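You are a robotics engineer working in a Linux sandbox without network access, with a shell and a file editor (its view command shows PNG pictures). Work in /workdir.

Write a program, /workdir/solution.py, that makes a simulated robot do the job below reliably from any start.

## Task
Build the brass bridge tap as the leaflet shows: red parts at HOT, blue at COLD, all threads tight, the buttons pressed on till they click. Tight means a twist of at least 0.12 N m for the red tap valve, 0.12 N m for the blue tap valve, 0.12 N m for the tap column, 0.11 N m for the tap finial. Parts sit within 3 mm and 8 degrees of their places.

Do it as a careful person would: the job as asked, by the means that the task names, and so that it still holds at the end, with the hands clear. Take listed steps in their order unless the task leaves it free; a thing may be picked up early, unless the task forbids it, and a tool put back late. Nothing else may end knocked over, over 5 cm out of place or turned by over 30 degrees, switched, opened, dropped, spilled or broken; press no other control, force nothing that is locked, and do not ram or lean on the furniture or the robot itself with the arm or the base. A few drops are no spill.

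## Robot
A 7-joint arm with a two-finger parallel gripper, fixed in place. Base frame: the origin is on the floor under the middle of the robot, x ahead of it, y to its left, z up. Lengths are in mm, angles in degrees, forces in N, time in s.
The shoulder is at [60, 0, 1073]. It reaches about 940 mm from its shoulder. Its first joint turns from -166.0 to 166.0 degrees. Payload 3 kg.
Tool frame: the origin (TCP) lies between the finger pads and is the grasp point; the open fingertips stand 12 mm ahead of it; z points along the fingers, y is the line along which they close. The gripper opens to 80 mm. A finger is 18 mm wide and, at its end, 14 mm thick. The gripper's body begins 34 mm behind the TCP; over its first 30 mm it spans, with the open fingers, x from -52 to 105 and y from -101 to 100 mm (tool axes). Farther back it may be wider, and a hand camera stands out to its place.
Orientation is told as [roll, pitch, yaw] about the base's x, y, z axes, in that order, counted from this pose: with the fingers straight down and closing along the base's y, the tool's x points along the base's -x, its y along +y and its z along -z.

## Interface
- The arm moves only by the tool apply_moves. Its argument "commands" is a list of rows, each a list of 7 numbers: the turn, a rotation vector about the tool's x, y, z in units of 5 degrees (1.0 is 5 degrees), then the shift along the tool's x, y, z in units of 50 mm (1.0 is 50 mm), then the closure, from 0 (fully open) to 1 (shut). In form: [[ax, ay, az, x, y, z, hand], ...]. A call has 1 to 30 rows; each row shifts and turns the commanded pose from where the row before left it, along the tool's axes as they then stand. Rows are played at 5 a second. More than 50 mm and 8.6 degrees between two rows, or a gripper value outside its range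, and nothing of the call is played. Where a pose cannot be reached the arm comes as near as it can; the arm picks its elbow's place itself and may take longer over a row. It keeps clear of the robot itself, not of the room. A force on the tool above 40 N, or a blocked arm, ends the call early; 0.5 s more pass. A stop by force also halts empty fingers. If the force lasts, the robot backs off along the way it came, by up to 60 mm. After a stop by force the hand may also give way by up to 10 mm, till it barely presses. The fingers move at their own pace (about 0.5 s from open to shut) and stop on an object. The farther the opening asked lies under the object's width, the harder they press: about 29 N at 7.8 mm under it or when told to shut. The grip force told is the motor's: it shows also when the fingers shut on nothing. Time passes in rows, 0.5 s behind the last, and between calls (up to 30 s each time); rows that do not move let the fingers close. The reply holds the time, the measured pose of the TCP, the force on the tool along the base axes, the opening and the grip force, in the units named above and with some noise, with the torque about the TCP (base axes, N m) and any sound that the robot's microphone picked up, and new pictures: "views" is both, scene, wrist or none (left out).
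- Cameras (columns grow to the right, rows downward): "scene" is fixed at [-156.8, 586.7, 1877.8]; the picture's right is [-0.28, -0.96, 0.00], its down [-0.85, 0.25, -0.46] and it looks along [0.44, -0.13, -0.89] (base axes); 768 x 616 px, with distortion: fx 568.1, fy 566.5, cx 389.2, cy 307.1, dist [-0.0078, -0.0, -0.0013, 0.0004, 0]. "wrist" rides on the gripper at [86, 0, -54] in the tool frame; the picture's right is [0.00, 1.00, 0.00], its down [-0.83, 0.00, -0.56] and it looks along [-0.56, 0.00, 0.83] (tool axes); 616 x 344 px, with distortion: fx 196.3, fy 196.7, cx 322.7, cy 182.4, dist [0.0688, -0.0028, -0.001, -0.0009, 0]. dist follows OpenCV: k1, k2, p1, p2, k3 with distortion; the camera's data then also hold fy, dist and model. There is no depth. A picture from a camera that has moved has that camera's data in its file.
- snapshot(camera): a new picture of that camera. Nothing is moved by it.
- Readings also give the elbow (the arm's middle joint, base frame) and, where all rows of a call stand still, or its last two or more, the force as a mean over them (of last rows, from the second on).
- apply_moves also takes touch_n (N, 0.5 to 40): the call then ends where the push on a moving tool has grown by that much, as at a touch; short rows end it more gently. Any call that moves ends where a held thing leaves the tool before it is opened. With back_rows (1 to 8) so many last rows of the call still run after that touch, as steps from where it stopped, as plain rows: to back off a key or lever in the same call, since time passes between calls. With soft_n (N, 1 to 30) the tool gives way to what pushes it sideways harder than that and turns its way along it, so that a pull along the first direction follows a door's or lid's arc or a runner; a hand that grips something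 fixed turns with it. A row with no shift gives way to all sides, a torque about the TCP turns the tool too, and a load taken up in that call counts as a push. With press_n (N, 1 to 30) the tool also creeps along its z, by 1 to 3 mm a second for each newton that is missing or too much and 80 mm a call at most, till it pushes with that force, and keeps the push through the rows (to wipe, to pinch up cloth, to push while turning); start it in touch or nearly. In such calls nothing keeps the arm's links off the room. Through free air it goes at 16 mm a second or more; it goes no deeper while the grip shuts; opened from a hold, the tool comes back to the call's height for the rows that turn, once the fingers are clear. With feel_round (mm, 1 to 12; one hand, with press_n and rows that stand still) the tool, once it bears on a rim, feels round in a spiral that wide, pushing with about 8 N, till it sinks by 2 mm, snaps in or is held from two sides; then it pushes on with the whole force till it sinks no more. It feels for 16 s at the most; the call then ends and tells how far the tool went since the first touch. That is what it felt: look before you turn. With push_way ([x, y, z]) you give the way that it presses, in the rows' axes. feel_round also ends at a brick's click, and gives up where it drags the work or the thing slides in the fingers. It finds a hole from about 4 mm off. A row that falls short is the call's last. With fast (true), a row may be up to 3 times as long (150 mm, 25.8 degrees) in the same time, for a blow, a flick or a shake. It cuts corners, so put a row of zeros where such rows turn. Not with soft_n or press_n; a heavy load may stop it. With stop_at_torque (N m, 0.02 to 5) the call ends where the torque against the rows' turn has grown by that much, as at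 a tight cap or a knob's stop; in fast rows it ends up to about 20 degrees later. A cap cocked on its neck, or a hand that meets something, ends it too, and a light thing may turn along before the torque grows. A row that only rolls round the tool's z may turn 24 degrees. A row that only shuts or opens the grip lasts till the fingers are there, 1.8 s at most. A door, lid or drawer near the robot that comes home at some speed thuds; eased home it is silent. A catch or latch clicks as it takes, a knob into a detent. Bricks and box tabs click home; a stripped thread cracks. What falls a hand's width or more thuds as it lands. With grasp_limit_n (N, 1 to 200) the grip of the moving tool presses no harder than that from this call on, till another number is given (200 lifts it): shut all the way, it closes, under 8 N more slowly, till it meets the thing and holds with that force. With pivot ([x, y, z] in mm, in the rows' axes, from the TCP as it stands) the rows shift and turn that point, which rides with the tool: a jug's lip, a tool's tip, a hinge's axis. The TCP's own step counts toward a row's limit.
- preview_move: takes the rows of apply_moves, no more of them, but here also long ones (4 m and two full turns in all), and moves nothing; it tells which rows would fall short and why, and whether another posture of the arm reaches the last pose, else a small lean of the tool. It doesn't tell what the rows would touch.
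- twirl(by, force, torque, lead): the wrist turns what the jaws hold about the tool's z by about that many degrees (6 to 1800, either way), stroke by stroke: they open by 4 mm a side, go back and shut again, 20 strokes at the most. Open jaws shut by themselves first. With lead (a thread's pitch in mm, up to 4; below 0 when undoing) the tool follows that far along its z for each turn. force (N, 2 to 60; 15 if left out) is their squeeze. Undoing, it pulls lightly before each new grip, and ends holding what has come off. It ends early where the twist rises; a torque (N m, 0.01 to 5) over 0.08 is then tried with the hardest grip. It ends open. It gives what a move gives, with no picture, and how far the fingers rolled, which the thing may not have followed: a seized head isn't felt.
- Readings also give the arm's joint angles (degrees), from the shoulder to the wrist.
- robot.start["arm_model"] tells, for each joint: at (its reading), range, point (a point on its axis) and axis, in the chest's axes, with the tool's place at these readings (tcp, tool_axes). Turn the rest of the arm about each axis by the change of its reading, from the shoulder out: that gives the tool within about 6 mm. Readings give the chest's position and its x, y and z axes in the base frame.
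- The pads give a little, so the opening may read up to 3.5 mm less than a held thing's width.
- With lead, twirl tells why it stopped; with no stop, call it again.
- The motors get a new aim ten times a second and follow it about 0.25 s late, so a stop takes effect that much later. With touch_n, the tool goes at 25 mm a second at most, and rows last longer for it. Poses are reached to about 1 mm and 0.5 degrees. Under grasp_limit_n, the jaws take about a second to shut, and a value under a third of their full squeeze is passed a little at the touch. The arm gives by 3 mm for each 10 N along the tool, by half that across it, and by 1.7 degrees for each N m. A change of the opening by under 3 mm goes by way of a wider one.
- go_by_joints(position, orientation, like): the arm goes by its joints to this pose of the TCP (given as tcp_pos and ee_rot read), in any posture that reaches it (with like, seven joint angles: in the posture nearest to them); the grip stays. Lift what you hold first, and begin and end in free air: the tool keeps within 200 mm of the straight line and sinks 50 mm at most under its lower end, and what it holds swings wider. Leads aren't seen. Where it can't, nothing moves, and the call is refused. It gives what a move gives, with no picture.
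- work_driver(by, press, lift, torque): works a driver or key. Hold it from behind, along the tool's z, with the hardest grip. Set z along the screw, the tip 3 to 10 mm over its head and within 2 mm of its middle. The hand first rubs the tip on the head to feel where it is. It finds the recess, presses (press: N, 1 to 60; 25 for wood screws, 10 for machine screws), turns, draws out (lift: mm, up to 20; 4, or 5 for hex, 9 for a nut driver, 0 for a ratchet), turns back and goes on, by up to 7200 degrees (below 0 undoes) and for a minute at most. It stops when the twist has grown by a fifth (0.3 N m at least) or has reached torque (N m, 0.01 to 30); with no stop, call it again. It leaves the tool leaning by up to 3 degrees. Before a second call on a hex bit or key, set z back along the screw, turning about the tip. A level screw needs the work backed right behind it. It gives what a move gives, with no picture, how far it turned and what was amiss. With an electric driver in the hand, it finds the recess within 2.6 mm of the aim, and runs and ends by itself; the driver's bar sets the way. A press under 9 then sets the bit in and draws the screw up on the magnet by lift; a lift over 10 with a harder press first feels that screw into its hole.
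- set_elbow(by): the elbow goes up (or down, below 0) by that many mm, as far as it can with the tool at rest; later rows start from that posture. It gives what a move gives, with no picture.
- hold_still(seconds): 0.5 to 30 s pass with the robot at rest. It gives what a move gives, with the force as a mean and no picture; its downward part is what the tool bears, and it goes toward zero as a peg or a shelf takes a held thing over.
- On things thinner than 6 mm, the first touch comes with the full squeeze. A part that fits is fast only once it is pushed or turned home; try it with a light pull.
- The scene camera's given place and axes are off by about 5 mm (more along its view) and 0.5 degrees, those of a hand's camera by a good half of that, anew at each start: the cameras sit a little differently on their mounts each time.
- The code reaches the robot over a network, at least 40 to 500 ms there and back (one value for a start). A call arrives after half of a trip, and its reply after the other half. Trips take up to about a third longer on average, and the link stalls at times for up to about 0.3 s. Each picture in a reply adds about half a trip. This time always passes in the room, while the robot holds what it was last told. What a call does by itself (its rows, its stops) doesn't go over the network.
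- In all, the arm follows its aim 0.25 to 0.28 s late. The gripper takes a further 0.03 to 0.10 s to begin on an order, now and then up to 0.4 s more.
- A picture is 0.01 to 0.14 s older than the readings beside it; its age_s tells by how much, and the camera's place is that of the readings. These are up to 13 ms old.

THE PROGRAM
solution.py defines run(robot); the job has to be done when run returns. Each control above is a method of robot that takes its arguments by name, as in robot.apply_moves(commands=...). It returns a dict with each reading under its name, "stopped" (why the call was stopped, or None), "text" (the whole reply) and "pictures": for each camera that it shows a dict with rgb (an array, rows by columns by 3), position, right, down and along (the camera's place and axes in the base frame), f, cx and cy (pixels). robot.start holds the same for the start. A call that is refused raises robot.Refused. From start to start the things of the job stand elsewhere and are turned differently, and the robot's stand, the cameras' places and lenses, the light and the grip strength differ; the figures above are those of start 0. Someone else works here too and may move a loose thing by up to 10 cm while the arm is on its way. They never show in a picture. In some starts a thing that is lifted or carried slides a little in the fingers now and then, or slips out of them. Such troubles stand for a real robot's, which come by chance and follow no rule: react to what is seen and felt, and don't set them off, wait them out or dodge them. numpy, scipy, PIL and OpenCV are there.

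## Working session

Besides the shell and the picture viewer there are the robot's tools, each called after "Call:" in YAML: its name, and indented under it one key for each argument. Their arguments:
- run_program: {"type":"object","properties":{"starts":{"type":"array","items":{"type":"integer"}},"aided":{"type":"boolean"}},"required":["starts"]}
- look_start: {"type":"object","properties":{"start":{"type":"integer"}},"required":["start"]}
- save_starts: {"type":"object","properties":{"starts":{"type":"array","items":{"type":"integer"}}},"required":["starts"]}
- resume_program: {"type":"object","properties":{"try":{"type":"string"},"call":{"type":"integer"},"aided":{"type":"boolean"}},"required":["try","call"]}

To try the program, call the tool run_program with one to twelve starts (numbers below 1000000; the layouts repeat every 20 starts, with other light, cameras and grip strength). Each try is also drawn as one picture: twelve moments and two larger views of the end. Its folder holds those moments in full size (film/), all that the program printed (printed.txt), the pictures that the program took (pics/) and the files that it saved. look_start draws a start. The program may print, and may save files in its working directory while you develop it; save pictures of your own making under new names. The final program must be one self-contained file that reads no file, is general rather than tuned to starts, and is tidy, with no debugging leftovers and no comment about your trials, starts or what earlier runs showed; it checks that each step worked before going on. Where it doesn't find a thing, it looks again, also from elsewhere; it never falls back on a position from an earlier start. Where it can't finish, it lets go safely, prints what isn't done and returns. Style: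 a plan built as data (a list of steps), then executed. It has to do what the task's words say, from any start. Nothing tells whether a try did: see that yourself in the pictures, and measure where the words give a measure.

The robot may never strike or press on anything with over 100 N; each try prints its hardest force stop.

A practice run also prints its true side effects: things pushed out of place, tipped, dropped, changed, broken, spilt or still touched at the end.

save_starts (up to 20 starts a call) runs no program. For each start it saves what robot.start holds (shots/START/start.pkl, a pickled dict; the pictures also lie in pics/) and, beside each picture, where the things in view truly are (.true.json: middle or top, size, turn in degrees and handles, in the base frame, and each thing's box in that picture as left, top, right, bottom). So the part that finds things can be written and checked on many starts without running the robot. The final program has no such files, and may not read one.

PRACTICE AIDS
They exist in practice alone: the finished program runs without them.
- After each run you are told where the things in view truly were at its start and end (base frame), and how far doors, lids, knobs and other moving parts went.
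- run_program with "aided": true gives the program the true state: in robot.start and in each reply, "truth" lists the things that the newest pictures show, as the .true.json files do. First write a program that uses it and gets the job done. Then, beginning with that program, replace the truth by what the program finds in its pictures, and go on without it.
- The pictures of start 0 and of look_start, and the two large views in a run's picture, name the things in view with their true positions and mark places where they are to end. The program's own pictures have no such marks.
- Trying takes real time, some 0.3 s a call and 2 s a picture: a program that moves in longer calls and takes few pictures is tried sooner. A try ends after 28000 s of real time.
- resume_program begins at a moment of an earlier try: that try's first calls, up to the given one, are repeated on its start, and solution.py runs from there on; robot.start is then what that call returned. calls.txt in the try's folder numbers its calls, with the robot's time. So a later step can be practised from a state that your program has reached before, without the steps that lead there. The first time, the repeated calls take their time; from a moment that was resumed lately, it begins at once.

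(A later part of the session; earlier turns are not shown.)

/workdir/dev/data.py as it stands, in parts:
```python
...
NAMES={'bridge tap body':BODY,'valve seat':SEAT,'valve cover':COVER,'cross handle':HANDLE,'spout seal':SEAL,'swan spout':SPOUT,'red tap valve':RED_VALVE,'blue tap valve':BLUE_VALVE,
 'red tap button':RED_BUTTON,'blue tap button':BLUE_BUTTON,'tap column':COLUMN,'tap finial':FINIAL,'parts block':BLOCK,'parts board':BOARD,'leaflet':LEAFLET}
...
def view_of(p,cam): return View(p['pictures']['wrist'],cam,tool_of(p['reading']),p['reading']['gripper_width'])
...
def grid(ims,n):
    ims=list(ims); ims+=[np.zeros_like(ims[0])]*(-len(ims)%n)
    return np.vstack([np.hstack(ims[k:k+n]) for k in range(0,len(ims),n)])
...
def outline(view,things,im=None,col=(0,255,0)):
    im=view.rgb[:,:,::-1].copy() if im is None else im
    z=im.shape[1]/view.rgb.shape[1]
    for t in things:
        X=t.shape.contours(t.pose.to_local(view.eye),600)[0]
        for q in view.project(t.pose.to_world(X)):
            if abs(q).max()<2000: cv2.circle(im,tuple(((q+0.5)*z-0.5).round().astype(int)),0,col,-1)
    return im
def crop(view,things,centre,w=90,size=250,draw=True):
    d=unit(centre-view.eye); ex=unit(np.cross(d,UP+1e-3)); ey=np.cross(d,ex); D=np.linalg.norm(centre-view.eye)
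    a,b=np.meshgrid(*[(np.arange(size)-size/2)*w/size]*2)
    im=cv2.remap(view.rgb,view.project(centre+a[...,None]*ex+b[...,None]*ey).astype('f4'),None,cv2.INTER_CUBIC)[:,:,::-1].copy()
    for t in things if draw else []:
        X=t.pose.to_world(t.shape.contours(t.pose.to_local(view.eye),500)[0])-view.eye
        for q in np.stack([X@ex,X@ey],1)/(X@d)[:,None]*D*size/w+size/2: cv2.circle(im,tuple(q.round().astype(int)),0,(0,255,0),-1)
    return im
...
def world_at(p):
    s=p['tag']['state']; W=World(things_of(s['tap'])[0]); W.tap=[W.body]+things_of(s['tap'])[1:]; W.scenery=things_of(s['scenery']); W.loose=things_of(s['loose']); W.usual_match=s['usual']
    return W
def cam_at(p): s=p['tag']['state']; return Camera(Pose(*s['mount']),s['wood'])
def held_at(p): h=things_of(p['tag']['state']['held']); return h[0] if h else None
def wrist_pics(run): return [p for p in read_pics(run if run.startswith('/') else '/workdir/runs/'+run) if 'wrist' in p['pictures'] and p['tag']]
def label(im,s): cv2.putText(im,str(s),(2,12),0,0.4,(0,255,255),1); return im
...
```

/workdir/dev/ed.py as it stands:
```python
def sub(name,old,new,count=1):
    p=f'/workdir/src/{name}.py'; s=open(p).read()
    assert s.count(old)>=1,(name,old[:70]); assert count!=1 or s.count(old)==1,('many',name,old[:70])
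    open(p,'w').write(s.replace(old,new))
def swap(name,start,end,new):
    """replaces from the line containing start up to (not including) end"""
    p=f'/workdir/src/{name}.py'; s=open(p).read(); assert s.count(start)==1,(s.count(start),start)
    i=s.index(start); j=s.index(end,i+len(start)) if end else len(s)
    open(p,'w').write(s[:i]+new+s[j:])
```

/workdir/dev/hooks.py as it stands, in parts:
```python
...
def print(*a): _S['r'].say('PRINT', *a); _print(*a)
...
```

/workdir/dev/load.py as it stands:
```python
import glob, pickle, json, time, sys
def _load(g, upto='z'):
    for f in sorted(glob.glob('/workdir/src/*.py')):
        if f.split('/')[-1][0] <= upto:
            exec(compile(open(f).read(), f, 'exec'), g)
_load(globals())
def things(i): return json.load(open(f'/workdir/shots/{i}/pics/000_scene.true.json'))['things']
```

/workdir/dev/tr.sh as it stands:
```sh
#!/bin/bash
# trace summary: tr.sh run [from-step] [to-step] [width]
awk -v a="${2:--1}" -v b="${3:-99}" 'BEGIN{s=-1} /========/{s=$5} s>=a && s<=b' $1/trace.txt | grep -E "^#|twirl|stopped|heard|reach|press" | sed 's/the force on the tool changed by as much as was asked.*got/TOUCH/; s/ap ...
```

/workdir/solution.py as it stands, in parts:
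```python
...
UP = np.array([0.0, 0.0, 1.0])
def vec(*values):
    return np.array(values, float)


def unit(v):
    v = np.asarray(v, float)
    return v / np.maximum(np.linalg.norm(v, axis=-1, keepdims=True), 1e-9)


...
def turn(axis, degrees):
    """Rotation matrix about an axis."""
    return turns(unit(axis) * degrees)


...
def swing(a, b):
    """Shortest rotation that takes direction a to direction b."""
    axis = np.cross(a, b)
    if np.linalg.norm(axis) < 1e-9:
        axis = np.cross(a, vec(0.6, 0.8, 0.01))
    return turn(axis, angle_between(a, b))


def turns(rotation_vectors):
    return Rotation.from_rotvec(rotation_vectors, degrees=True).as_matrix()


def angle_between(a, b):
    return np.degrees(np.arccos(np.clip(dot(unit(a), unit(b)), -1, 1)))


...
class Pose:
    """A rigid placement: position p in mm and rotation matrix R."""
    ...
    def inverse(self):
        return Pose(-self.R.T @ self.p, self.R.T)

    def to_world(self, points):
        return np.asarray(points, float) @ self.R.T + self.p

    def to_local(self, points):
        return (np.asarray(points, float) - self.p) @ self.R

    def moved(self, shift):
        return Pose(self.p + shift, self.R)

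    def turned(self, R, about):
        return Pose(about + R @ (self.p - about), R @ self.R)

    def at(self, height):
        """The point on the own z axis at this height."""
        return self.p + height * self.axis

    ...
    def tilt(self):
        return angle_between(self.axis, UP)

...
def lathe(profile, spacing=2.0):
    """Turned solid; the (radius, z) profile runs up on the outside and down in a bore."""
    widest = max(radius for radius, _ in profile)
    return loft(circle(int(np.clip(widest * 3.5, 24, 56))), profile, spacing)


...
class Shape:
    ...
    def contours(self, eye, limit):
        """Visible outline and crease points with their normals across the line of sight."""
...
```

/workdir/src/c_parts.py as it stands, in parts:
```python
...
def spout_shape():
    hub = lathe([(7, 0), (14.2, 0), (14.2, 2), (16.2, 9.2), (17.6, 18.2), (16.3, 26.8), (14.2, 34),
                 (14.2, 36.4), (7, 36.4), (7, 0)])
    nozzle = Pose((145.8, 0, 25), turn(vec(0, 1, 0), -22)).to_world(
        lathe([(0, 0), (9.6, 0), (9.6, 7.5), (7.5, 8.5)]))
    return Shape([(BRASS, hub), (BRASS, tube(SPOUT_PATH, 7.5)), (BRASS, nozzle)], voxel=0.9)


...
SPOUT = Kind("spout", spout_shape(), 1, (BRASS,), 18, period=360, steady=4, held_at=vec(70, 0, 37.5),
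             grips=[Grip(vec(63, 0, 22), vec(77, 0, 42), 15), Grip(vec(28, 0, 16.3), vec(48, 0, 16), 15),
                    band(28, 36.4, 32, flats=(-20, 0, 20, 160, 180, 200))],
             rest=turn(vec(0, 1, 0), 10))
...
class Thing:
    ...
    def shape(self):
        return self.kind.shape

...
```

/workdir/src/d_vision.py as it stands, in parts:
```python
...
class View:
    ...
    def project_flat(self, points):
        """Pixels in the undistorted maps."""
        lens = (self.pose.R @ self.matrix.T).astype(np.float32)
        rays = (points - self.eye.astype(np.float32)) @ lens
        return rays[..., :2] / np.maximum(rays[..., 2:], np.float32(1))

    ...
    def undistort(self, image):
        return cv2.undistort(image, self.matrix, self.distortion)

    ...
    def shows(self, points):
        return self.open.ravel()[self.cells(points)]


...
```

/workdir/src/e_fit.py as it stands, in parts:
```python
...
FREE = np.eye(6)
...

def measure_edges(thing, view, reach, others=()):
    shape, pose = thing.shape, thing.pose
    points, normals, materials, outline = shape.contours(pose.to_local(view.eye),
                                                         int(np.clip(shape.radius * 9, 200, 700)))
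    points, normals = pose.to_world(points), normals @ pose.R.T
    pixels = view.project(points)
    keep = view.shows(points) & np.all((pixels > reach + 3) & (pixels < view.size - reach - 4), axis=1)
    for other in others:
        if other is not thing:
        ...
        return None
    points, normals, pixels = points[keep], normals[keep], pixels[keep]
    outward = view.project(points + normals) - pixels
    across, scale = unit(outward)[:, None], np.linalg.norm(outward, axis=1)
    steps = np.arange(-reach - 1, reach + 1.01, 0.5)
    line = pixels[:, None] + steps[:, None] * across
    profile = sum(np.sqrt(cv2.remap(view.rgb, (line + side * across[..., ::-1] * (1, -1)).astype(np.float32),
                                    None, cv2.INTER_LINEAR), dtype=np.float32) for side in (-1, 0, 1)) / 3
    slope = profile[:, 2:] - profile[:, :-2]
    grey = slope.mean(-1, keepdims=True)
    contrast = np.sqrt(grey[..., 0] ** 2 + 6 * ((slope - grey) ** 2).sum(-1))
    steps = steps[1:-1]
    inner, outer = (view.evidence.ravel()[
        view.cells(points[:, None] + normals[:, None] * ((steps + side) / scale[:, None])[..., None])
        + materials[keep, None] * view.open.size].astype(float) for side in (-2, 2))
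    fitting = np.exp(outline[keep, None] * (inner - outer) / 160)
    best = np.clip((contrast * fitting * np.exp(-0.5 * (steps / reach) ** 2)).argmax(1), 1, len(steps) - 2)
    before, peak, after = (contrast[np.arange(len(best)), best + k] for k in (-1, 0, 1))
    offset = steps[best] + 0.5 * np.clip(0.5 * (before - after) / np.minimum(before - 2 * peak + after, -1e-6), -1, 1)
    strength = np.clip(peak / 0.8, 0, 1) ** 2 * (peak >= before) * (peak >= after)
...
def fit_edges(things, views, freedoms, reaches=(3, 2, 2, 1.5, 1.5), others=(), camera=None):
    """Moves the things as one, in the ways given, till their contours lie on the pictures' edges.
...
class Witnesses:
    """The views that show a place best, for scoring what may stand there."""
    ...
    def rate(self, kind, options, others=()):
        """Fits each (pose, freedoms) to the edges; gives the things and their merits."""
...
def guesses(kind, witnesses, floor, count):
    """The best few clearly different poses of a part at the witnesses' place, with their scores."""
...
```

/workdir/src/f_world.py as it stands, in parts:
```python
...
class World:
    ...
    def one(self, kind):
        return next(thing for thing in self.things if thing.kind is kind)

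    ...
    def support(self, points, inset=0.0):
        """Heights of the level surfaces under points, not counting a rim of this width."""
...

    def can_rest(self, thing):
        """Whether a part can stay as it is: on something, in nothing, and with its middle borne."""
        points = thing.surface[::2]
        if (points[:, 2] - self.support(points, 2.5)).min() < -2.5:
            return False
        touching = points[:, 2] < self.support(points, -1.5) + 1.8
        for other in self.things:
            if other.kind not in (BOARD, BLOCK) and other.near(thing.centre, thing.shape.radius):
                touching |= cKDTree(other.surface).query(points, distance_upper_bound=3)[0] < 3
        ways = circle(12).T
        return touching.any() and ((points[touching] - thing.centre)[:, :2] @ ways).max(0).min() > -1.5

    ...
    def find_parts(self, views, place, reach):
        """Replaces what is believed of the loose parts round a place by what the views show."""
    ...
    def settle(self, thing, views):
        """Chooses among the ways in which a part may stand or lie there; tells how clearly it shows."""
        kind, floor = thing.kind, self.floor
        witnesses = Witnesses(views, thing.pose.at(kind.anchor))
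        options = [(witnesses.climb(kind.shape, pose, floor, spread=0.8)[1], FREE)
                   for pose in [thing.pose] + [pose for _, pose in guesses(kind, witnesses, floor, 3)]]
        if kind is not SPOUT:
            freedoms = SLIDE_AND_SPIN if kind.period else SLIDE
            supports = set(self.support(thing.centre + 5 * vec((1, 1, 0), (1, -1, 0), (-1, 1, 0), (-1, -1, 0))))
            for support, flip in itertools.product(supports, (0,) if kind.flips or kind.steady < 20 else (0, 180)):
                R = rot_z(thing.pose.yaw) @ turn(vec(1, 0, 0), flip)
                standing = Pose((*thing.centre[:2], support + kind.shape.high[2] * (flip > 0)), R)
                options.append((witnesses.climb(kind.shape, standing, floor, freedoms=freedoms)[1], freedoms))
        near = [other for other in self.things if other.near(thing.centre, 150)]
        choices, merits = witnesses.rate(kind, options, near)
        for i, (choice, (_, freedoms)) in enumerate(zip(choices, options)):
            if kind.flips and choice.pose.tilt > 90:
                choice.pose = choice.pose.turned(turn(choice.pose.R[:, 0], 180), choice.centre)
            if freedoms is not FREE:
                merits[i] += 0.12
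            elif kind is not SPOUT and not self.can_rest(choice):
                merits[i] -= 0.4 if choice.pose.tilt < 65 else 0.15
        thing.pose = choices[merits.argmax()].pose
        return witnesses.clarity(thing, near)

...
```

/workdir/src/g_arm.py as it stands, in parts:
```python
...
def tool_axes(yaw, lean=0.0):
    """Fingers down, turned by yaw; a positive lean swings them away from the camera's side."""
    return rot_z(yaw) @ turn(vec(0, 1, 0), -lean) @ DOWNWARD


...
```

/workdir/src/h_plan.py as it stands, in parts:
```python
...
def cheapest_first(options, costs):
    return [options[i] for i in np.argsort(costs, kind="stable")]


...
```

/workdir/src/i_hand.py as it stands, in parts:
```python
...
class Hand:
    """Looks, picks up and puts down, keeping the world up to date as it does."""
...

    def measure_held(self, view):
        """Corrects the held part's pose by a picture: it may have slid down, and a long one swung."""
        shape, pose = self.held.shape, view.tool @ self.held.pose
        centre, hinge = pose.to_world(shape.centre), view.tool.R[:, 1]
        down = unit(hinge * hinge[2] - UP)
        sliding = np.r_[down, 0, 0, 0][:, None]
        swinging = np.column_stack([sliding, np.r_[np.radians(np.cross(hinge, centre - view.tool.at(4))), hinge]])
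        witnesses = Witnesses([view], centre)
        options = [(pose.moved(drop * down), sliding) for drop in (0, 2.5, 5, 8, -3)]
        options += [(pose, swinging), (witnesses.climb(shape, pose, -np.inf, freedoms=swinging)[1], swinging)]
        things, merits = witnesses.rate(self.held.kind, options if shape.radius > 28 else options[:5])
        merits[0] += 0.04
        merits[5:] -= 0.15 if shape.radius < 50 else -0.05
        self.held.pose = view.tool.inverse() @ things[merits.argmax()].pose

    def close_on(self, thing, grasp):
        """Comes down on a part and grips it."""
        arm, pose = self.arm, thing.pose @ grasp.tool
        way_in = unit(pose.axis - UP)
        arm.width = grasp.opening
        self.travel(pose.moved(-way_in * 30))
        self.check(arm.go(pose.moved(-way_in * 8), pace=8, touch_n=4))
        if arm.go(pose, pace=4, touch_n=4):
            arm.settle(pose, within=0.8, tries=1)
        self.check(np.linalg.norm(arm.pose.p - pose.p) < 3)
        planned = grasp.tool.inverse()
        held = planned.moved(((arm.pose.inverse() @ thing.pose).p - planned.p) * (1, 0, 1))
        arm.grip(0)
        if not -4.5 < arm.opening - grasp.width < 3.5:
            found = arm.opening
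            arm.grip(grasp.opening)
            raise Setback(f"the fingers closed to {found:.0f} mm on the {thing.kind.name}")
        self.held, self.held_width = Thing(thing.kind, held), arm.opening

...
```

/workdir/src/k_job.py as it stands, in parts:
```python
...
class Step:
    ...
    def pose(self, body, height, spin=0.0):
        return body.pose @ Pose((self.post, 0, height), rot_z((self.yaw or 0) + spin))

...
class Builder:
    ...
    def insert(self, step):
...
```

```bash
cd /workdir && bash dev/tr.sh runs/013_start42 12 12 190 | head -48; echo; bash dev/tr.sh runs/013_start54 12 12 190 | head -30
```

```text
# > carry_out ======== 12 spout at the middle post t=843.1 cpu=199
# < inspect spout c=[550.8,329.4,940.6] tilt=7 m=0.15 err=[-0.2,-0.6,-7.4] truetilt=4 cpu=2.7
# > pick spout cost=0.0 open=29 lean=7
# < pick held p=[69.7,0.,37.5] tilt=[0.,0.,0.] w=15.4
# < measure_held held p=[62.5,-0.,56.5] tilt=[0.,-10.3,0.]
# < track_tap True p=[296.9,521.5,903.9] yaw=-41.21
# < measure_held held p=[60.,-0.,67.9] tilt=[0.,-11.,0.]
# < track_tap True p=[297.6,521.6,903.9] yaw=-41.24
# < measure_held held p=[53.7,0.,86.2] tilt=[0.,-13.8,0.]
# < track_tap True p=[297.,521.5,903.9] yaw=-41.25
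# < measure_held held p=[46.7,-0.,95.3] tilt=[0.,-17.7,0.]
# < track_tap True p=[297.,521.8,903.9] yaw=-41.39
# < lower False foot=148.9
# < measure_held held p=[47.,0.,93.9] tilt=[-0.,-17.8,0.]
# < track_tap True p=[297.3,522.,903.9] yaw=-41.41
# < lower False foot=149.4
# < measure_held held p=[46.7,0.,95.4] tilt=[-0.,-17.6,0.]
# < track_tap False p=[297.3,522.,903.9] yaw=-41.41
# > find_tap 
# < track_tap True p=[297.4,521.8,903.9] yaw=-41.30
# < measure_held held p=[48.3,0.,93.5] tilt=[-0.,-16.9,0.]
# < track_tap False p=[297.4,521.8,903.9] yaw=-41.30
# > find_tap 
# < track_tap True p=[297.3,521.8,903.9] yaw=-41.29
# < measure_held held p=[48.1,0.,93.4] tilt=[-0.,-17.1,0.]
# < track_tap True p=[296.8,521.7,903.9] yaw=-41.25
# < lower False foot=148.7
# PRINT spout at the middle post: it does not go onto its post
# > put_down 
# < measure_held held p=[48.3,0.,92.9] tilt=[-0.,-17.1,0.]
# < put_down spout c=[518.2,260.7,939.8] tilt=10 m=0.50 err=[4.2,-4.3,-1.2] truetilt=10 cpu=1.4
# < track_tap True p=[296.7,521.8,903.9] yaw=-41.31
# < track_tap True p=[296.7,521.9,903.9] yaw=-41.27
# < gauge spout at the middle post None views=2 cpu=1.8
# < inspect spout c=[513.8,263.5,939.3] tilt=11 m=0.43 err=[-0.2,-1.5,-1.7] truetilt=10 cpu=4.4
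# > pick spout cost=0.0 open=29 lean=11
# < pick held p=[70.1,0.,37.4] tilt=[0.,0.,0.] w=15.6
# < measure_held held p=[64.,-0.,56.4] tilt=[-0.,-9.1,0.]
# < track_tap True p=[297.2,521.8,903.9] yaw=-41.15
# < measure_held held p=[53.9,-0.,76.2] tilt=[-0.,-17.4,0.]
# < track_tap True p=[297.4,521.8,903.9] yaw=-41.17
# < measure_held held p=[49.,-0.,91.6] tilt=[0.,-17.5,0.]
# < track_tap True p=[297.5,522.4,903.9] yaw=-41.12
# < measure_held held p=[39.5,-0.,103.9] tilt=[0.,-21.8,0.]
# < track_tap True p=[297.3,522.,903.9] yaw=-41.26
# PRINT spout at the middle post: it cannot be lined up with its post
# > put_down 
# < measure_held held p=[39.4,-0.,103.2] tilt=[0.,-22.1,0.]

# > carry_out ======== 12 spout at the middle post t=1605.4 cpu=237
# < inspect spout c=[783.1,430.2,928.1] tilt=11 m=0.40 err=[0.1,1.2,-0.9] truetilt=10 cpu=2.6
# > shift spout
# > pick spout cost=3.2 open=29 lean=14
# < pick held p=[-39.2,6.2,18.8] tilt=[-15.1,-8.9,0.] w=14.8
# > put_down 
# < measure_held held p=[-39.5,6.2,22.6] tilt=[-15.1,-11.3,0.]
# < put_down spout c=[636.,288.9,938.4] tilt=10 m=0.50 err=[-0.,0.9,-2.6] truetilt=10 cpu=1.1
# < inspect spout c=[635.8,289.6,938.9] tilt=11 m=0.39 err=[-0.2,1.6,-2.1] truetilt=10 cpu=8.8
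# > pick spout cost=12.0 open=29 lean=11
# PRINT spout at the middle post: the spout slipped out of the fingers
# > search spout
# < inspect spout c=[634.6,285.4,939.2] tilt=11 m=0.41 err=[0.6,1.4,-1.8] truetilt=10 cpu=9.5
# > pick spout cost=12.0 open=29 lean=11
# < pick held p=[-70.2,0.,37.2] tilt=[0.,0.,0.] w=15.4
# < measure_held held p=[-66.5,0.,64.9] tilt=[-0.,6.,0.]
# < track_tap True p=[446.6,518.8,904.] yaw=-44.43
# < measure_held held p=[-71.6,0.,66.3] tilt=[-0.,-0.1,0.]
# < track_tap True p=[447.2,518.9,904.] yaw=-44.21
# < measure_held held p=[-71.1,0.,73.5] tilt=[-0.,0.4,0.]
# < track_tap True p=[446.4,518.,904.] yaw=-44.34
# < measure_held held p=[-70.7,-0.,73.9] tilt=[-0.,0.8,0.]
# < track_tap True p=[446.5,518.5,904.] yaw=-44.25
# < lower False foot=148.8
# < measure_held held p=[-70.3,-0.,74.1] tilt=[-0.,1.,0.]
# < track_tap True p=[446.2,518.4,904.] yaw=-44.16
# < lower False foot=148.7
# < measure_held held p=[-66.9,-0.,82.2] tilt=[-0.,3.7,0.]
# < track_tap True p=[446.1,518.2,904.] yaw=-44.28
432 n=28 touch=5 t=1748.8 p=[396.2,467.1,1136.1] F=[0.2,-0.5,-2.3] T=[-0.03,0.0,-0.01] w=15.2 g=40.2 stopped in row 27: TOUCH
```

```bash
cd /workdir && cat > tmp/i6.py <<'EOF'
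import sys; sys.path.insert(0,'/workdir/dev')
from data import *
ims=[]
for run in sys.argv[1:]:
    P=[p for p in wrist_pics(run) if p['tag']['by'][0]=='aim' and held_at(p) and held_at(p).kind is SPOUT][:2]
    for p in P:
        v=view_of(p,cam_at(p)); h=held_at(p); t=Thing(SPOUT,v.tool@h.pose)
        u=[u for u in p['truth'] if u['name']=='swan spout']
        print(run,p['n'],'held',h.pose.p.round(1),'believed centre',v.tool.to_local(t.centre).round(1),'true',u and (v.tool.to_local(u[0]['centre']).round(1),u[0]['tilt']),'tool tilt',angle_between(v.tool.axis,-UP).round(1))
        ims.append(label(outline(v,[t]),p['n']))
cv2.imwrite('tmp/a.png',grid(ims,2))
EOF
python tmp/i6.py 013_start40 013_start42 013_start54
```

```text
013_start40 514 held [70.2  0.  38.1] believed centre [ 1.7 -0.   4. ] true (array([ 3.2, -0.7, -1.1]), 2) tool tilt 0.2
013_start40 517 held [64.4 -0.  59.2] believed centre [ 1.7  0.  15.3] true (array([ 2.9, -0.6, -1.1]), 7) tool tilt 8.8
013_start42 319 held [69.7  0.  37.5] believed centre [ 1.1 -0.   3.4] true (array([ 2.9,  0.1, -4. ]), 3) tool tilt 0.4
013_start42 322 held [62.5 -0.  56.5] believed centre [ 1.2 -0.  10.7] true (array([ 2.7, -0. , -3.9]), 7) tool tilt 10.2
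013_start54 408 held [-70.2   0.   37.2] believed centre [-1.7  0.   3.1] true (array([-0.8, -0.1,  0.4]), 2) tool tilt 0.2
013_start54 412 held [-66.5   0.   64.9] believed centre [-1.9  0.  23.9] true (array([-0.1, -0.1,  0.6]), 4) tool tilt 6.3
```

View /workdir/tmp/a.png

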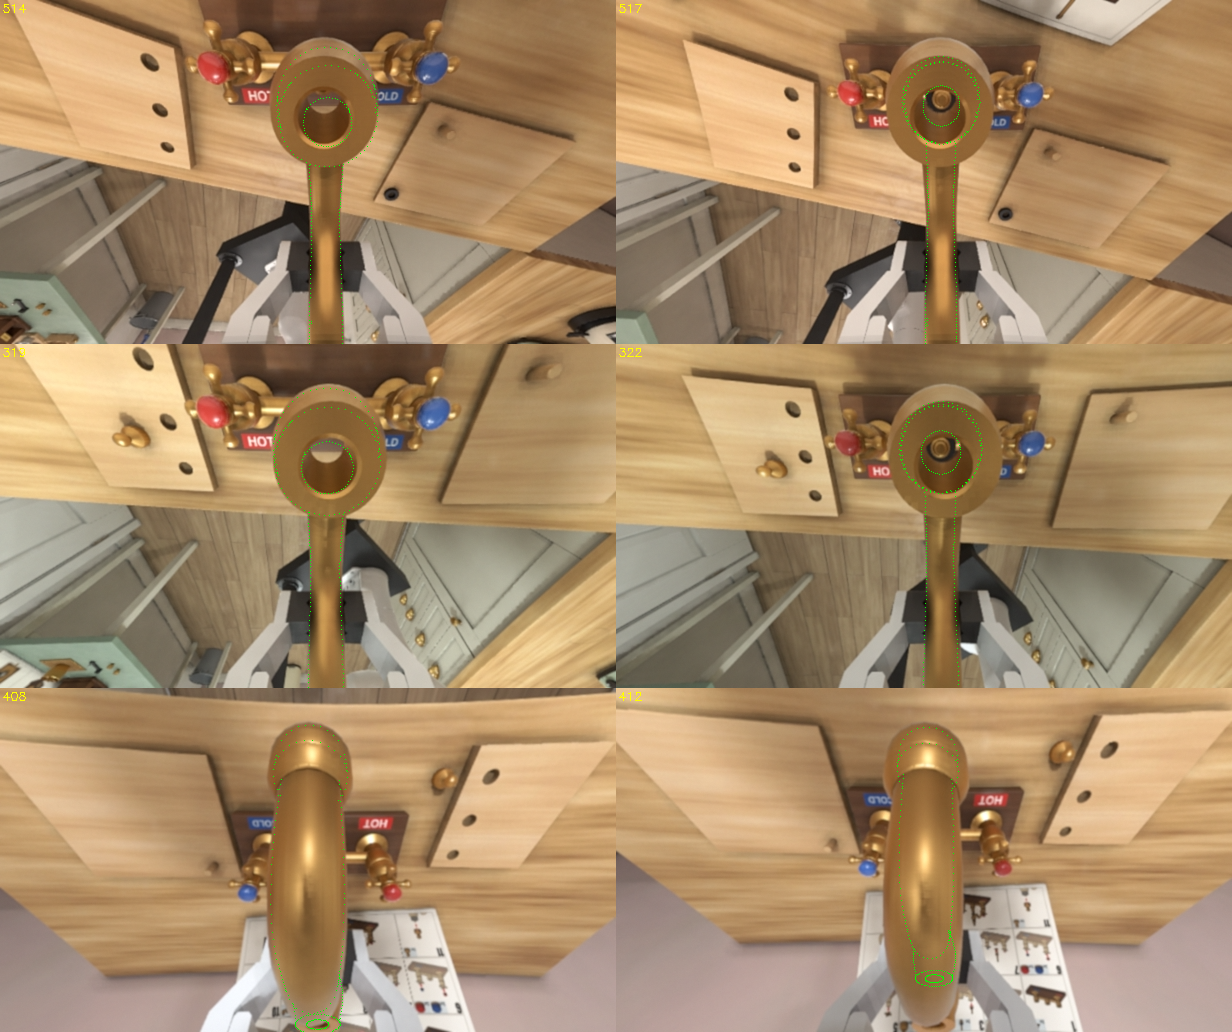

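```bash
cd /workdir && cat > tmp/i7.py <<'EOF'
import sys; sys.path.insert(0,'/workdir/dev')
from data import *
ims=[]
for run in sys.argv[1:]:
    P=[p for p in wrist_pics(run) if p['tag']['by'][0]=='inspect' and p['tag']['step']==12][:2]
    W=world_at(P[1]); cam=cam_at(P[1]); vs=[view_of(p,cam) for p in P]; t=W.one(SPOUT); before=Thing(SPOUT,t.pose)
    u=[u for u in P[0]['truth'] if u['name']=='swan spout'][0]
    print(run,'prior err',(t.centre-u['centre']).round(1),t.pose.tilt.round(1),u['tilt'],u.get('size'),'foot',(t.pose.p[2]-W.floor).round(1))
    W.find_parts(vs,t.centre,50+t.shape.radius); t=W.one(SPOUT)
    print('   after',(t.centre-u['centre']).round(1),t.pose.tilt.round(1),t.clarity,'foot',(t.pose.p[2]-W.floor).round(1))
    for v in vs: ims+=[crop(v,[before],t.centre,210,330),crop(v,[t],t.centre,210,330)]
cv2.imwrite('tmp/a.png',grid(ims,4))
EOF
python tmp/i7.py 013_start40 013_start42
```

```text
013_start40 prior err [ 1.2  0.6 -2.4] 5.7 4 [35.0, 173.0, 70.0] foot 14.3
   after [ 1.2 -0.1 -5.4] 4.9 0.18335319926618443 foot 10.3
013_start42 prior err [-0.4  0.1 -3.2] 5.2 4 [35.0, 173.0, 70.0] foot 13.2
   after [-0.2 -0.6 -7.4] 6.7 0.1543867447267048 foot 10.8
```

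View /workdir/tmp/a.png

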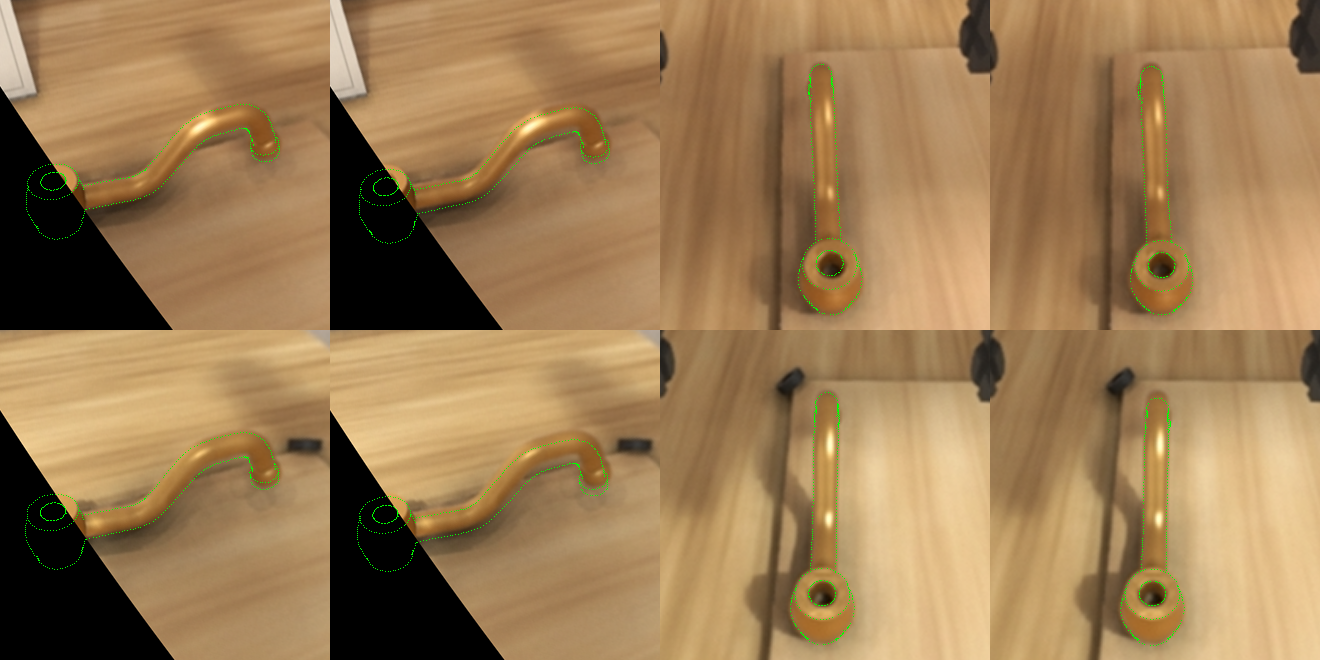

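```bash
cd /workdir && cat > tmp/i8.py <<'EOF'
import sys; sys.path.insert(0,'/workdir/dev')
from data import *
def edge_map(view):
    im=np.sqrt(cv2.GaussianBlur(view.undistort(view.rgb.astype(np.float32)),(0,0),1.0))
    return [cv2.Sobel(im,cv2.CV_32F,*d,ksize=3).reshape(-1,3)/8 for d in((1,0),(0,1))]
def scores(thing,view,poses):
    pts,nrm,_,_=thing.shape.contours(thing.pose.to_local(view.eye),700)
    X=thing.pose.to_world(pts); keep=view.shows(X); pts,nrm,X=pts[keep],nrm[keep],X[keep]
    ac=unit(view.project_flat(X+nrm@thing.pose.R.T)-view.project_flat(X))
    gx,gy=edge_map(view)
    cells=view.cells(pts@np.array([p.R.T for p in poses])+np.array([p.p for p in poses])[:,None])
    s=gx[cells]*ac[:,:1]+gy[cells]*ac[:,1:]; g=s.mean(-1,keepdims=True)
    c=np.sqrt(g[...,0]**2+6*((s-g)**2).sum(-1))
    return np.minimum(c/0.35,1).mean(1)
ims=[]
for run in sys.argv[1:]:
    P=[p for p in wrist_pics(run) if p['tag']['by'][0] in('aim','put_down') and held_at(p) and held_at(p).kind is SPOUT]
    for k,p in enumerate(P):
        v=view_of(p,cam_at(p)); h=held_at(p); side=0 if h.pose.p[0]>0 else 180
        if abs(h.pose.p[1])>3: continue
        t=Thing(SPOUT,v.tool@Pose(SPOUT.held_at,tool_axes(0) if (Pose(SPOUT.held_at,tool_axes(0)).inverse().p[0]>0)==(side==0) else tool_axes(180)).inverse())
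        t0=time.time(); G=list(itertools.product(np.arange(-4,4.1,1),np.arange(-9,9.1,1.5),np.arange(-10,10.1,1.25)))
        poses=[t.pose.turned(turn(v.tool.R[:,1],a),v.tool.p).moved(v.tool.R@vec(x,0,z)) for x,z,a in G]
        S=scores(t,v,poses); o=np.argsort(-S)
        t.pose=poses[o[0]]; m=fit_edges([t],[v],FREE,(3,2,2,1.5,1.5)); loc=v.tool.inverse()@t.pose
        u=[u for u in p['truth'] if u['name']=='swan spout'][0]
        print(run[-2:],p['n'],np.array(G[o[0]]),S[o[0]].round(2),np.array(G[o[1]]),f'm={m:.2f}',loc.p.round(1),Rotation.from_matrix(swing(-UP,loc.axis)).as_rotvec(degrees=True).round(1),'err',(v.tool.to_local(t.centre)-v.tool.to_local(u['centre'])).round(1),f'tilt {t.pose.tilt:.1f}/{u["tilt"]}',round(time.time()-t0,1))
        if k==0: ims.append(outline(v,[t],cv2.resize(v.rgb[:,:,::-1],None,fx=2.5,fy=2.5,interpolation=cv2.INTER_CUBIC))[:700,560:1060])
        if k>3: break
cv2.imwrite('tmp/a.png',grid(ims,3))
EOF
python tmp/i8.py 013_start40 013_start42 013_start54
```

```text
40 514 [ 4.  -1.5  5. ] 0.74 [4.   0.   6.25] m=0.29 [76.9 -0.7 30.3] [0.9 4.8 0. ] err [2.6 0.4 3.1] tilt 4.7/2 0.4
40 517 [2.   0.   1.25] 0.8 [ 3.   -4.5  -1.25] m=0.49 [72.8 -0.4 35.2] [-0.4  0.9  0. ] err [0.9 0.7 3.2] tilt 9.7/7 0.4
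40 519 [ 2.   -1.5   1.25] 0.82 [ 2.  -1.5  0. ] m=0.46 [72.6 -0.3 34.7] [-0.5  0.8  0. ] err [-0.1  0.3  3.3] tilt 7.9/5 0.4
40 579 [-2.  6. 10.] 0.27 [-3.    0.    3.75] m=0.04 [73.2 -0.  30.9] [0.2 9.7 0. ] err [ -7.4 -69.    2.7] tilt 48.0/93 0.5
42 319 [ 1.   -4.5  -1.25] 0.85 [ 1. -3.  0.] m=0.34 [70.3  0.4 34.8] [ 0.1 -1.   0. ] err [-0.5  0.3  3.4] tilt 0.7/3 0.4
42 322 [ 2.  -3.   2.5] 0.75 [ 2.   -1.5   3.75] m=0.28 [73.6  0.6 31.5] [-0.6  2.4  0. ] err [0.9 0.9 4.2] tilt 12.6/7 0.5
42 324 [ 2.   -7.5  -3.75] 0.77 [ 2.  -6.  -2.5] m=0.33 [69.8  0.8 34.4] [-0.5 -2.9  0. ] err [0.1 0.4 0.3] tilt 8.3/8 0.6
42 328 [ 1. -3.  0.] 0.84 [ 1.   -4.5  -1.25] m=0.37 [70.2  0.5 35. ] [ 0.1 -1.   0. ] err [-1.2  0.5  2.2] tilt 12.9/11 0.7
42 333 [ 2.  -4.5  0. ] 0.77 [ 2.   -6.   -1.25] m=0.26 [71.9  0.7 32.5] [-0.7 -0.3  0. ] err [1.  0.7 1.5] tilt 17.7/15 0.5
54 408 [ 0.   -4.5   1.25] 0.87 [ 0. -3.  0.] m=0.18 [-69.2  -0.5  36.3] [0.6 1.7 0. ] err [-0.9 -0.1 -0.2] tilt 2.0/2 0.4
54 412 [ 0.   -3.    1.25] 0.8 [ 0. -3.  0.] m=0.24 [-69.4  -2.8  35.9] [1.4 1.2 0. ] err [-1.5 -0.9 -0.2] tilt 5.3/4 0.4
54 414 [ 0. -3.  0.] 0.81 [ 0.   -4.5   1.25] m=0.23 [-70.2  -1.5  34.2] [ 1.9 -0.1  0. ] err [-0.4 -0.7  0.3] tilt 1.8/2 0.4
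54 416 [ 0. -3.  0.] 0.82 [ 0.   -3.    1.25] m=0.22 [-69.8  -0.4  34.8] [1.  0.3 0. ] err [-0.6 -0.1 -0.5] tilt 1.2/1 0.3
```

View /workdir/tmp/a.png

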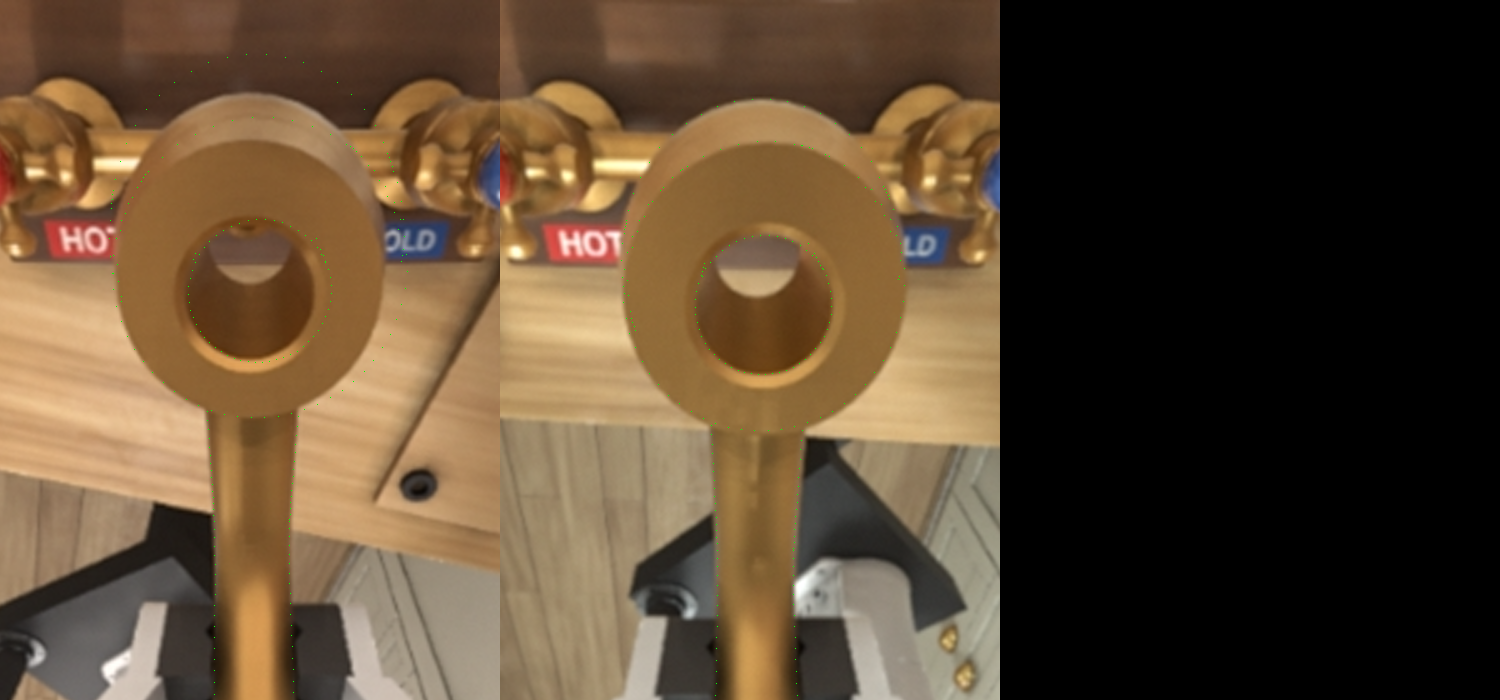

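```bash
cd /workdir && cp -r src /tmp/src_before && python - <<'EOF'
import sys; sys.path.insert(0,'dev')
from ed import *
sub('c_parts','''    hub = lathe([(7, 0), (14.2, 0), (14.2, 2), (16.2, 9.2), (17.6, 18.2), (16.3, 26.8), (14.2, 34),
                 (14.2, 36.4), (7, 36.4), (7, 0)])''','''    hub = lathe([(8, 0), (14.2, 0), (14.2, 2), (16.2, 9.2), (17.6, 18.2), (16.3, 26.8), (14.2, 34),
                 (14.2, 36.4), (8, 36.4), (7, 35.4), (7, 1), (8, 0)])''')
sub('e_fit','''    slope = profile[:, 2:] - profile[:, :-2]
    grey = slope.mean(-1, keepdims=True)
    contrast = np.sqrt(grey[..., 0] ** 2 + 6 * ((slope - grey) ** 2).sum(-1))
''','''    contrast = contrast_of(profile[:, 2:] - profile[:, :-2])
''')
sub('e_fit','def measure_edges(','''def contrast_of(slope):
    """The strength of a change of colour, in which hue counts for more than brightness."""
    grey = slope.mean(-1, keepdims=True)
    return np.sqrt(grey[..., 0] ** 2 + 6 * ((slope - grey) ** 2).sum(-1))


def edge_shares(thing, view, poses):
    """For many poses near a thing's own, the share of its contours that would lie on edges."""
    points, normals, _, _ = thing.shape.contours(thing.pose.to_local(view.eye), 600)
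    seen = view.shows(thing.pose.to_world(points))
    points, normals = points[seen], normals[seen]
    across = unit(view.project_flat(thing.pose.to_world(points + normals))
                  - view.project_flat(thing.pose.to_world(points)))
    picture = np.sqrt(cv2.GaussianBlur(view.undistort(view.rgb.astype(np.float32)), (0, 0), 1.0))
    cells = view.cells(np.array([pose.to_world(points) for pose in poses], np.float32))
    slope = sum(cv2.Sobel(picture, cv2.CV_32F, *order).reshape(-1, 3)[cells] / 8 * across[:, [axis]]
                for axis, order in enumerate(((1, 0), (0, 1))))
    return np.minimum(contrast_of(slope) / 0.35, 1).sum(1) / max(len(points), 1)


def measure_edges(''')
swap('i_hand','    def measure_held(','    def close_on','''    def measure_held(self, view):
        """Corrects the held part's pose by a picture: it may have slid down, and a long one swung."""
        part, hinge = Thing(self.held.kind, view.tool @ self.held.pose), view.tool.R[:, 1]
        down = unit(hinge * hinge[2] - UP)
        ways = np.array([np.r_[down, 0, 0, 0],
                         np.r_[np.radians(np.cross(hinge, part.centre - view.tool.at(4))), hinge],
                         np.r_[np.cross(hinge, down), 0, 0, 0]])
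        count = 1 + (part.shape.radius > 28) + (part.kind is SPOUT)
        steps = np.array(list(itertools.product(*[range(-5, 10), np.linspace(-12, 12, 21), range(-3, 4)][:count])))
        poses = [part.pose.turned(turns(motion[3:]), part.centre).moved(motion[:3]) for motion in steps @ ways[:count]]
        scores = edge_shares(part, view, poses) - 0.004 * np.abs(steps).sum(1)
        options = [(pose, ways[:count].T) for pose in [part.pose, *cheapest_first(poses, -scores)[:4]]]
        things, merits = Witnesses([view], part.centre).rate(part.kind, options)
        merits[0] += 0.04
        self.held.pose = view.tool.inverse() @ things[merits.argmax()].pose

''')
sub('f_world','''                   for pose in [thing.pose] + [pose for _, pose in guesses(kind, witnesses, floor, 3)]]
''','''                   for pose in [thing.pose] + [pose for _, pose in guesses(kind, witnesses, floor, 3)]]
        options += [(thing.pose, FREE), (self.grounded(kind, options[0][0]), FREE)]
''')
sub('f_world','''    def can_rest(self, thing):''','''    def grounded(self, kind, pose):
        """A part's pose, raised or lowered till it just touches what is under it."""
        points = pose.to_world(kind.shape.points)
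        return pose.moved((self.support(points) - points[:, 2]).max() * UP)

    def can_rest(self, thing):''')
EOF
cat > tmp/i9.py <<'EOF'
import sys; sys.path.insert(0,'/workdir/dev')
from data import *
from collections import defaultdict
R=defaultdict(list); H=Hand.__new__(Hand); ims=[]
for run in sys.argv[1:]:
    first=None
    for p in wrist_pics(run):
        if p['tag']['by'][0] not in('aim','put_down') or not held_at(p): first=None if p['tag']['by'][0]=='inspect' else first; continue
        h=held_at(p); first=first or Thing(h.kind,h.pose); H.held=Thing(first.kind,first.pose)
        v=view_of(p,cam_at(p)); c=[u for u in p['truth'] if NAMES.get(u['name']) is h.kind]
        if not c: continue
        u=min(c,key=lambda u:np.linalg.norm(v.tool.p-u['centre'])); tc=v.tool.to_local(u['centre'])
        e0=H.held.centre-tc; H.measure_held(v); e1=H.held.centre-tc; t=Thing(h.kind,v.tool@H.held.pose)
        if np.linalg.norm(e0)>30: continue
        R[h.kind.name].append((*e0[[0,2]],*e1[[0,2]],t.pose.tilt-min(u['tilt'],180-u['tilt'] if h.kind.flips else 999)))
        if h.kind is SPOUT: print(run[-2:],p['n'],H.held.pose.p.round(1),Rotation.from_matrix(swing(-UP,H.held.pose.axis)).as_rotvec(degrees=True)[1].round(1),e1.round(1),f'{t.pose.tilt:.1f}/{u["tilt"]}',end=' | ')
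print()
for k,r in R.items():
    r=np.array(r); print(f'{k:12}',len(r),'prior z',r[:,1].mean().round(1),r[:,1].std().round(1),'fit x',r[:,2].mean().round(1),r[:,2].std().round(1),'z',r[:,3].mean().round(1),r[:,3].std().round(1),r[:,3].min().round(1),r[:,3].max().round(1),'tilt',np.abs(r[:,4]).max().round(1))
EOF
python tmp/i9.py 013_start40 013_start42 013_start54 013_start49; python tmp/i7.py 013_start40 013_start42
```

```text
40 514 [70.2 -0.  38.7] 0.1 [-1.6  0.7  5.9] 0.1/2 | 40 517 [69.6 -0.  38. ] -1.7 [-0.8  0.6  3. ] 7.1/7 | 40 519 [70.4  0.  37.4] -0.5 [-1.6 -0.   4.5] 6.6/5 | 40 558 [ 64.2 -36.1  22.7] 77.2 [ 1.2  2.7 -3.2] 97.0/98 | 40 579 [33.1  0.  25.7] 50.5 [-0.5 -0.6 -2.2] 88.7/93 | 40 595 [67.5  0.  40.8] -3.1 [ 0.3 -0.1  1. ] 3.4/4 | 40 598 [68.3  0.  40.8] -2.9 [ 0.1 -0.2  1.3] 8.2/7 | 40 601 [68.5  0.  41.3] -2.2 [ 0.1 -0.3  1.9] 14.7/13 | 40 603 [68.1 -0.  40.9] -2.6 [-0.1 -0.1  1.7] 14.8/14 | 42 319 [70.1 -0.  36.7] 0.4 [-1.6 -0.1  7.1] 0.8/3 | 42 322 [69.3 -0.  37.2] -0.7 [-1.5  0.   6.1] 9.5/7 | 42 324 [68.9 -0.  37.6] -1.4 [-1.8 -0.3  5.3] 9.7/8 | 42 328 [69.5 -0.  37.1] -0.6 [-2.2  0.   4.8] 13.3/11 | 42 333 [70.6 -0.  37.1] 1.1 [-1.2 -0.2  7.7] 19.1/15 | 42 338 [70.2 -0.  37.5] 0.5 [-2.4 -0.1  7. ] 18.2/14 | 42 344 [69.7  0.  36.6] -0.3 [-1.8  0.   5.6] 17.3/14 | 42 350 [69.4  0.  36.4] -1.5 [-1.6  0.6  3.9] 15.3/13 | 42 355 [69.9 -0.  37.2] -0.2 [-1.4  0.3  6.2] 16.8/14 | 42 375 [68.9 -0.  36.4] -0.5 [-0.4 -0.4  0.2] 0.5/1 | 42 378 [68.4  0.  37. ] 0.1 [-1.1  0.3  2.6] 9.4/8 | 42 381 [69.8 -0.  35.7] -0.0 [-0.1  0.5  0.8] 17.3/16 | 42 384 [69.3  0.  37.5] 0.3 [-0.2 -0.1  3.5] 17.8/16 | 42 385 [69.3  0.  37.4] 0.2 [ 0.1 -0.1  2.4] 17.7/16 | 42 405 [68.4  0.  38.2] -0.2 [-0.9  0.   3.2] 0.7/2 | 42 408 [68.1 -0.  38.6] -0.7 [-1.3  0.3  3.4] 7.3/7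 | 42 411 [70.2 -0.  37.2] 2.1 [-0.9  0.5  5.1] 17.5/14 | 42 415 [69.   0.  36.3] 0.4 [-1.1 -0.7  2.4] 19.5/18 | 42 416 [68.7  0.  37.1] -0.6 [-0.8 -0.7  2.1] 18.5/18 | 42 437 [68.2  0.  36.6] -0.1 [-1.  -0.5  1.4] 0.3/1 | 42 440 [68.7 -0.  35.3] 0.1 [-0.5 -0.4  0.7] 7.2/6 | 42 443 [68.6 -0.  38. ] 0.7 [-1.  -0.2  2.9] 12.3/11 | 54 379 [-39.1   6.2  18. ] -8.0 [-0.2  1.1  0.3] 10.5/10 | 54 408 [-70.1   0.   36.3] -0.0 [-0.8  0.1  1.9] 0.2/2 | 54 412 [-70.3   0.   36.7] 0.1 [-1.7  0.1  1.9] 6.2/4 | 54 414 [-70.2   0.   36.4] -0.2 [-0.4 -0.4  2.6] 0.1/2 | 54 416 [-70.3   0.   36.4] -0.3 [-0.8 -0.2  1.7] 0.7/1 | 54 421 [-70.4  -0.   36.7] -0.1 [-0.6 -0.4  2.1] 0.8/1 | 54 427 [-70.2  -0.   36.5] -0.1 [-1.1  0.6  2.1] 1.3/1 | 
column       6 prior z 0.3 0.2 fit x -0.2 0.3 z -0.1 0.8 -1.9 0.6 tilt 1.1
seat         12 prior z 0.0 0.6 fit x -0.0 0.5 z -0.3 0.8 -2.0 0.6 tilt 1.9
red valve    4 prior z -0.0 0.3 fit x -0.4 0.4 z 0.0 0.3 -0.3 0.4 tilt 3.5
blue valve   14 prior z -0.0 0.8 fit x 0.1 1.2 z -0.5 0.6 -1.6 0.2 tilt 4.1
red button   11 prior z 0.6 0.5 fit x -0.7 0.6 z -0.5 1.0 -1.6 2.1 tilt 2.9
cover        8 prior z 0.2 0.4 fit x -0.1 0.7 z 0.0 0.6 -1.0 0.8 tilt 0.8
handle       11 prior z 0.4 0.5 fit x 0.3 0.5 z -0.1 0.6 -1.1 1.0 tilt 2.0
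blue button  6 prior z -0.2 1.9 fit x 0.4 0.7 z -1.7 0.4 -2.5 -1.2 tilt 35.7
seal         5 prior z 0.2 0.3 fit x 0.1 0.6 z 0.1 0.8 -1.0 1.0 tilt 0.7
spout        38 prior z 3.3 2.3 fit x -0.9 0.7 z 2.9 2.4 -3.2 7.7 tilt 4.3
finial       1 prior z 0.1 0.0 fit x 0.1 0.0 z -0.5 0.0 -0.5 -0.5 tilt 1.5
013_start40 prior err [ 1.2  0.6 -2.4] 5.7 4 [35.0, 173.0, 70.0] foot 14.3
   after [  1.3  -0.5 -10.1] 7.9 0.1632482662775591 foot 9.3
013_start42 prior err [-0.4  0.1 -3.2] 5.2 4 [35.0, 173.0, 70.0] foot 13.2
   after [-0.  -0.7 -5.6] 5.7 0.15445752971401308 foot 11.3
```

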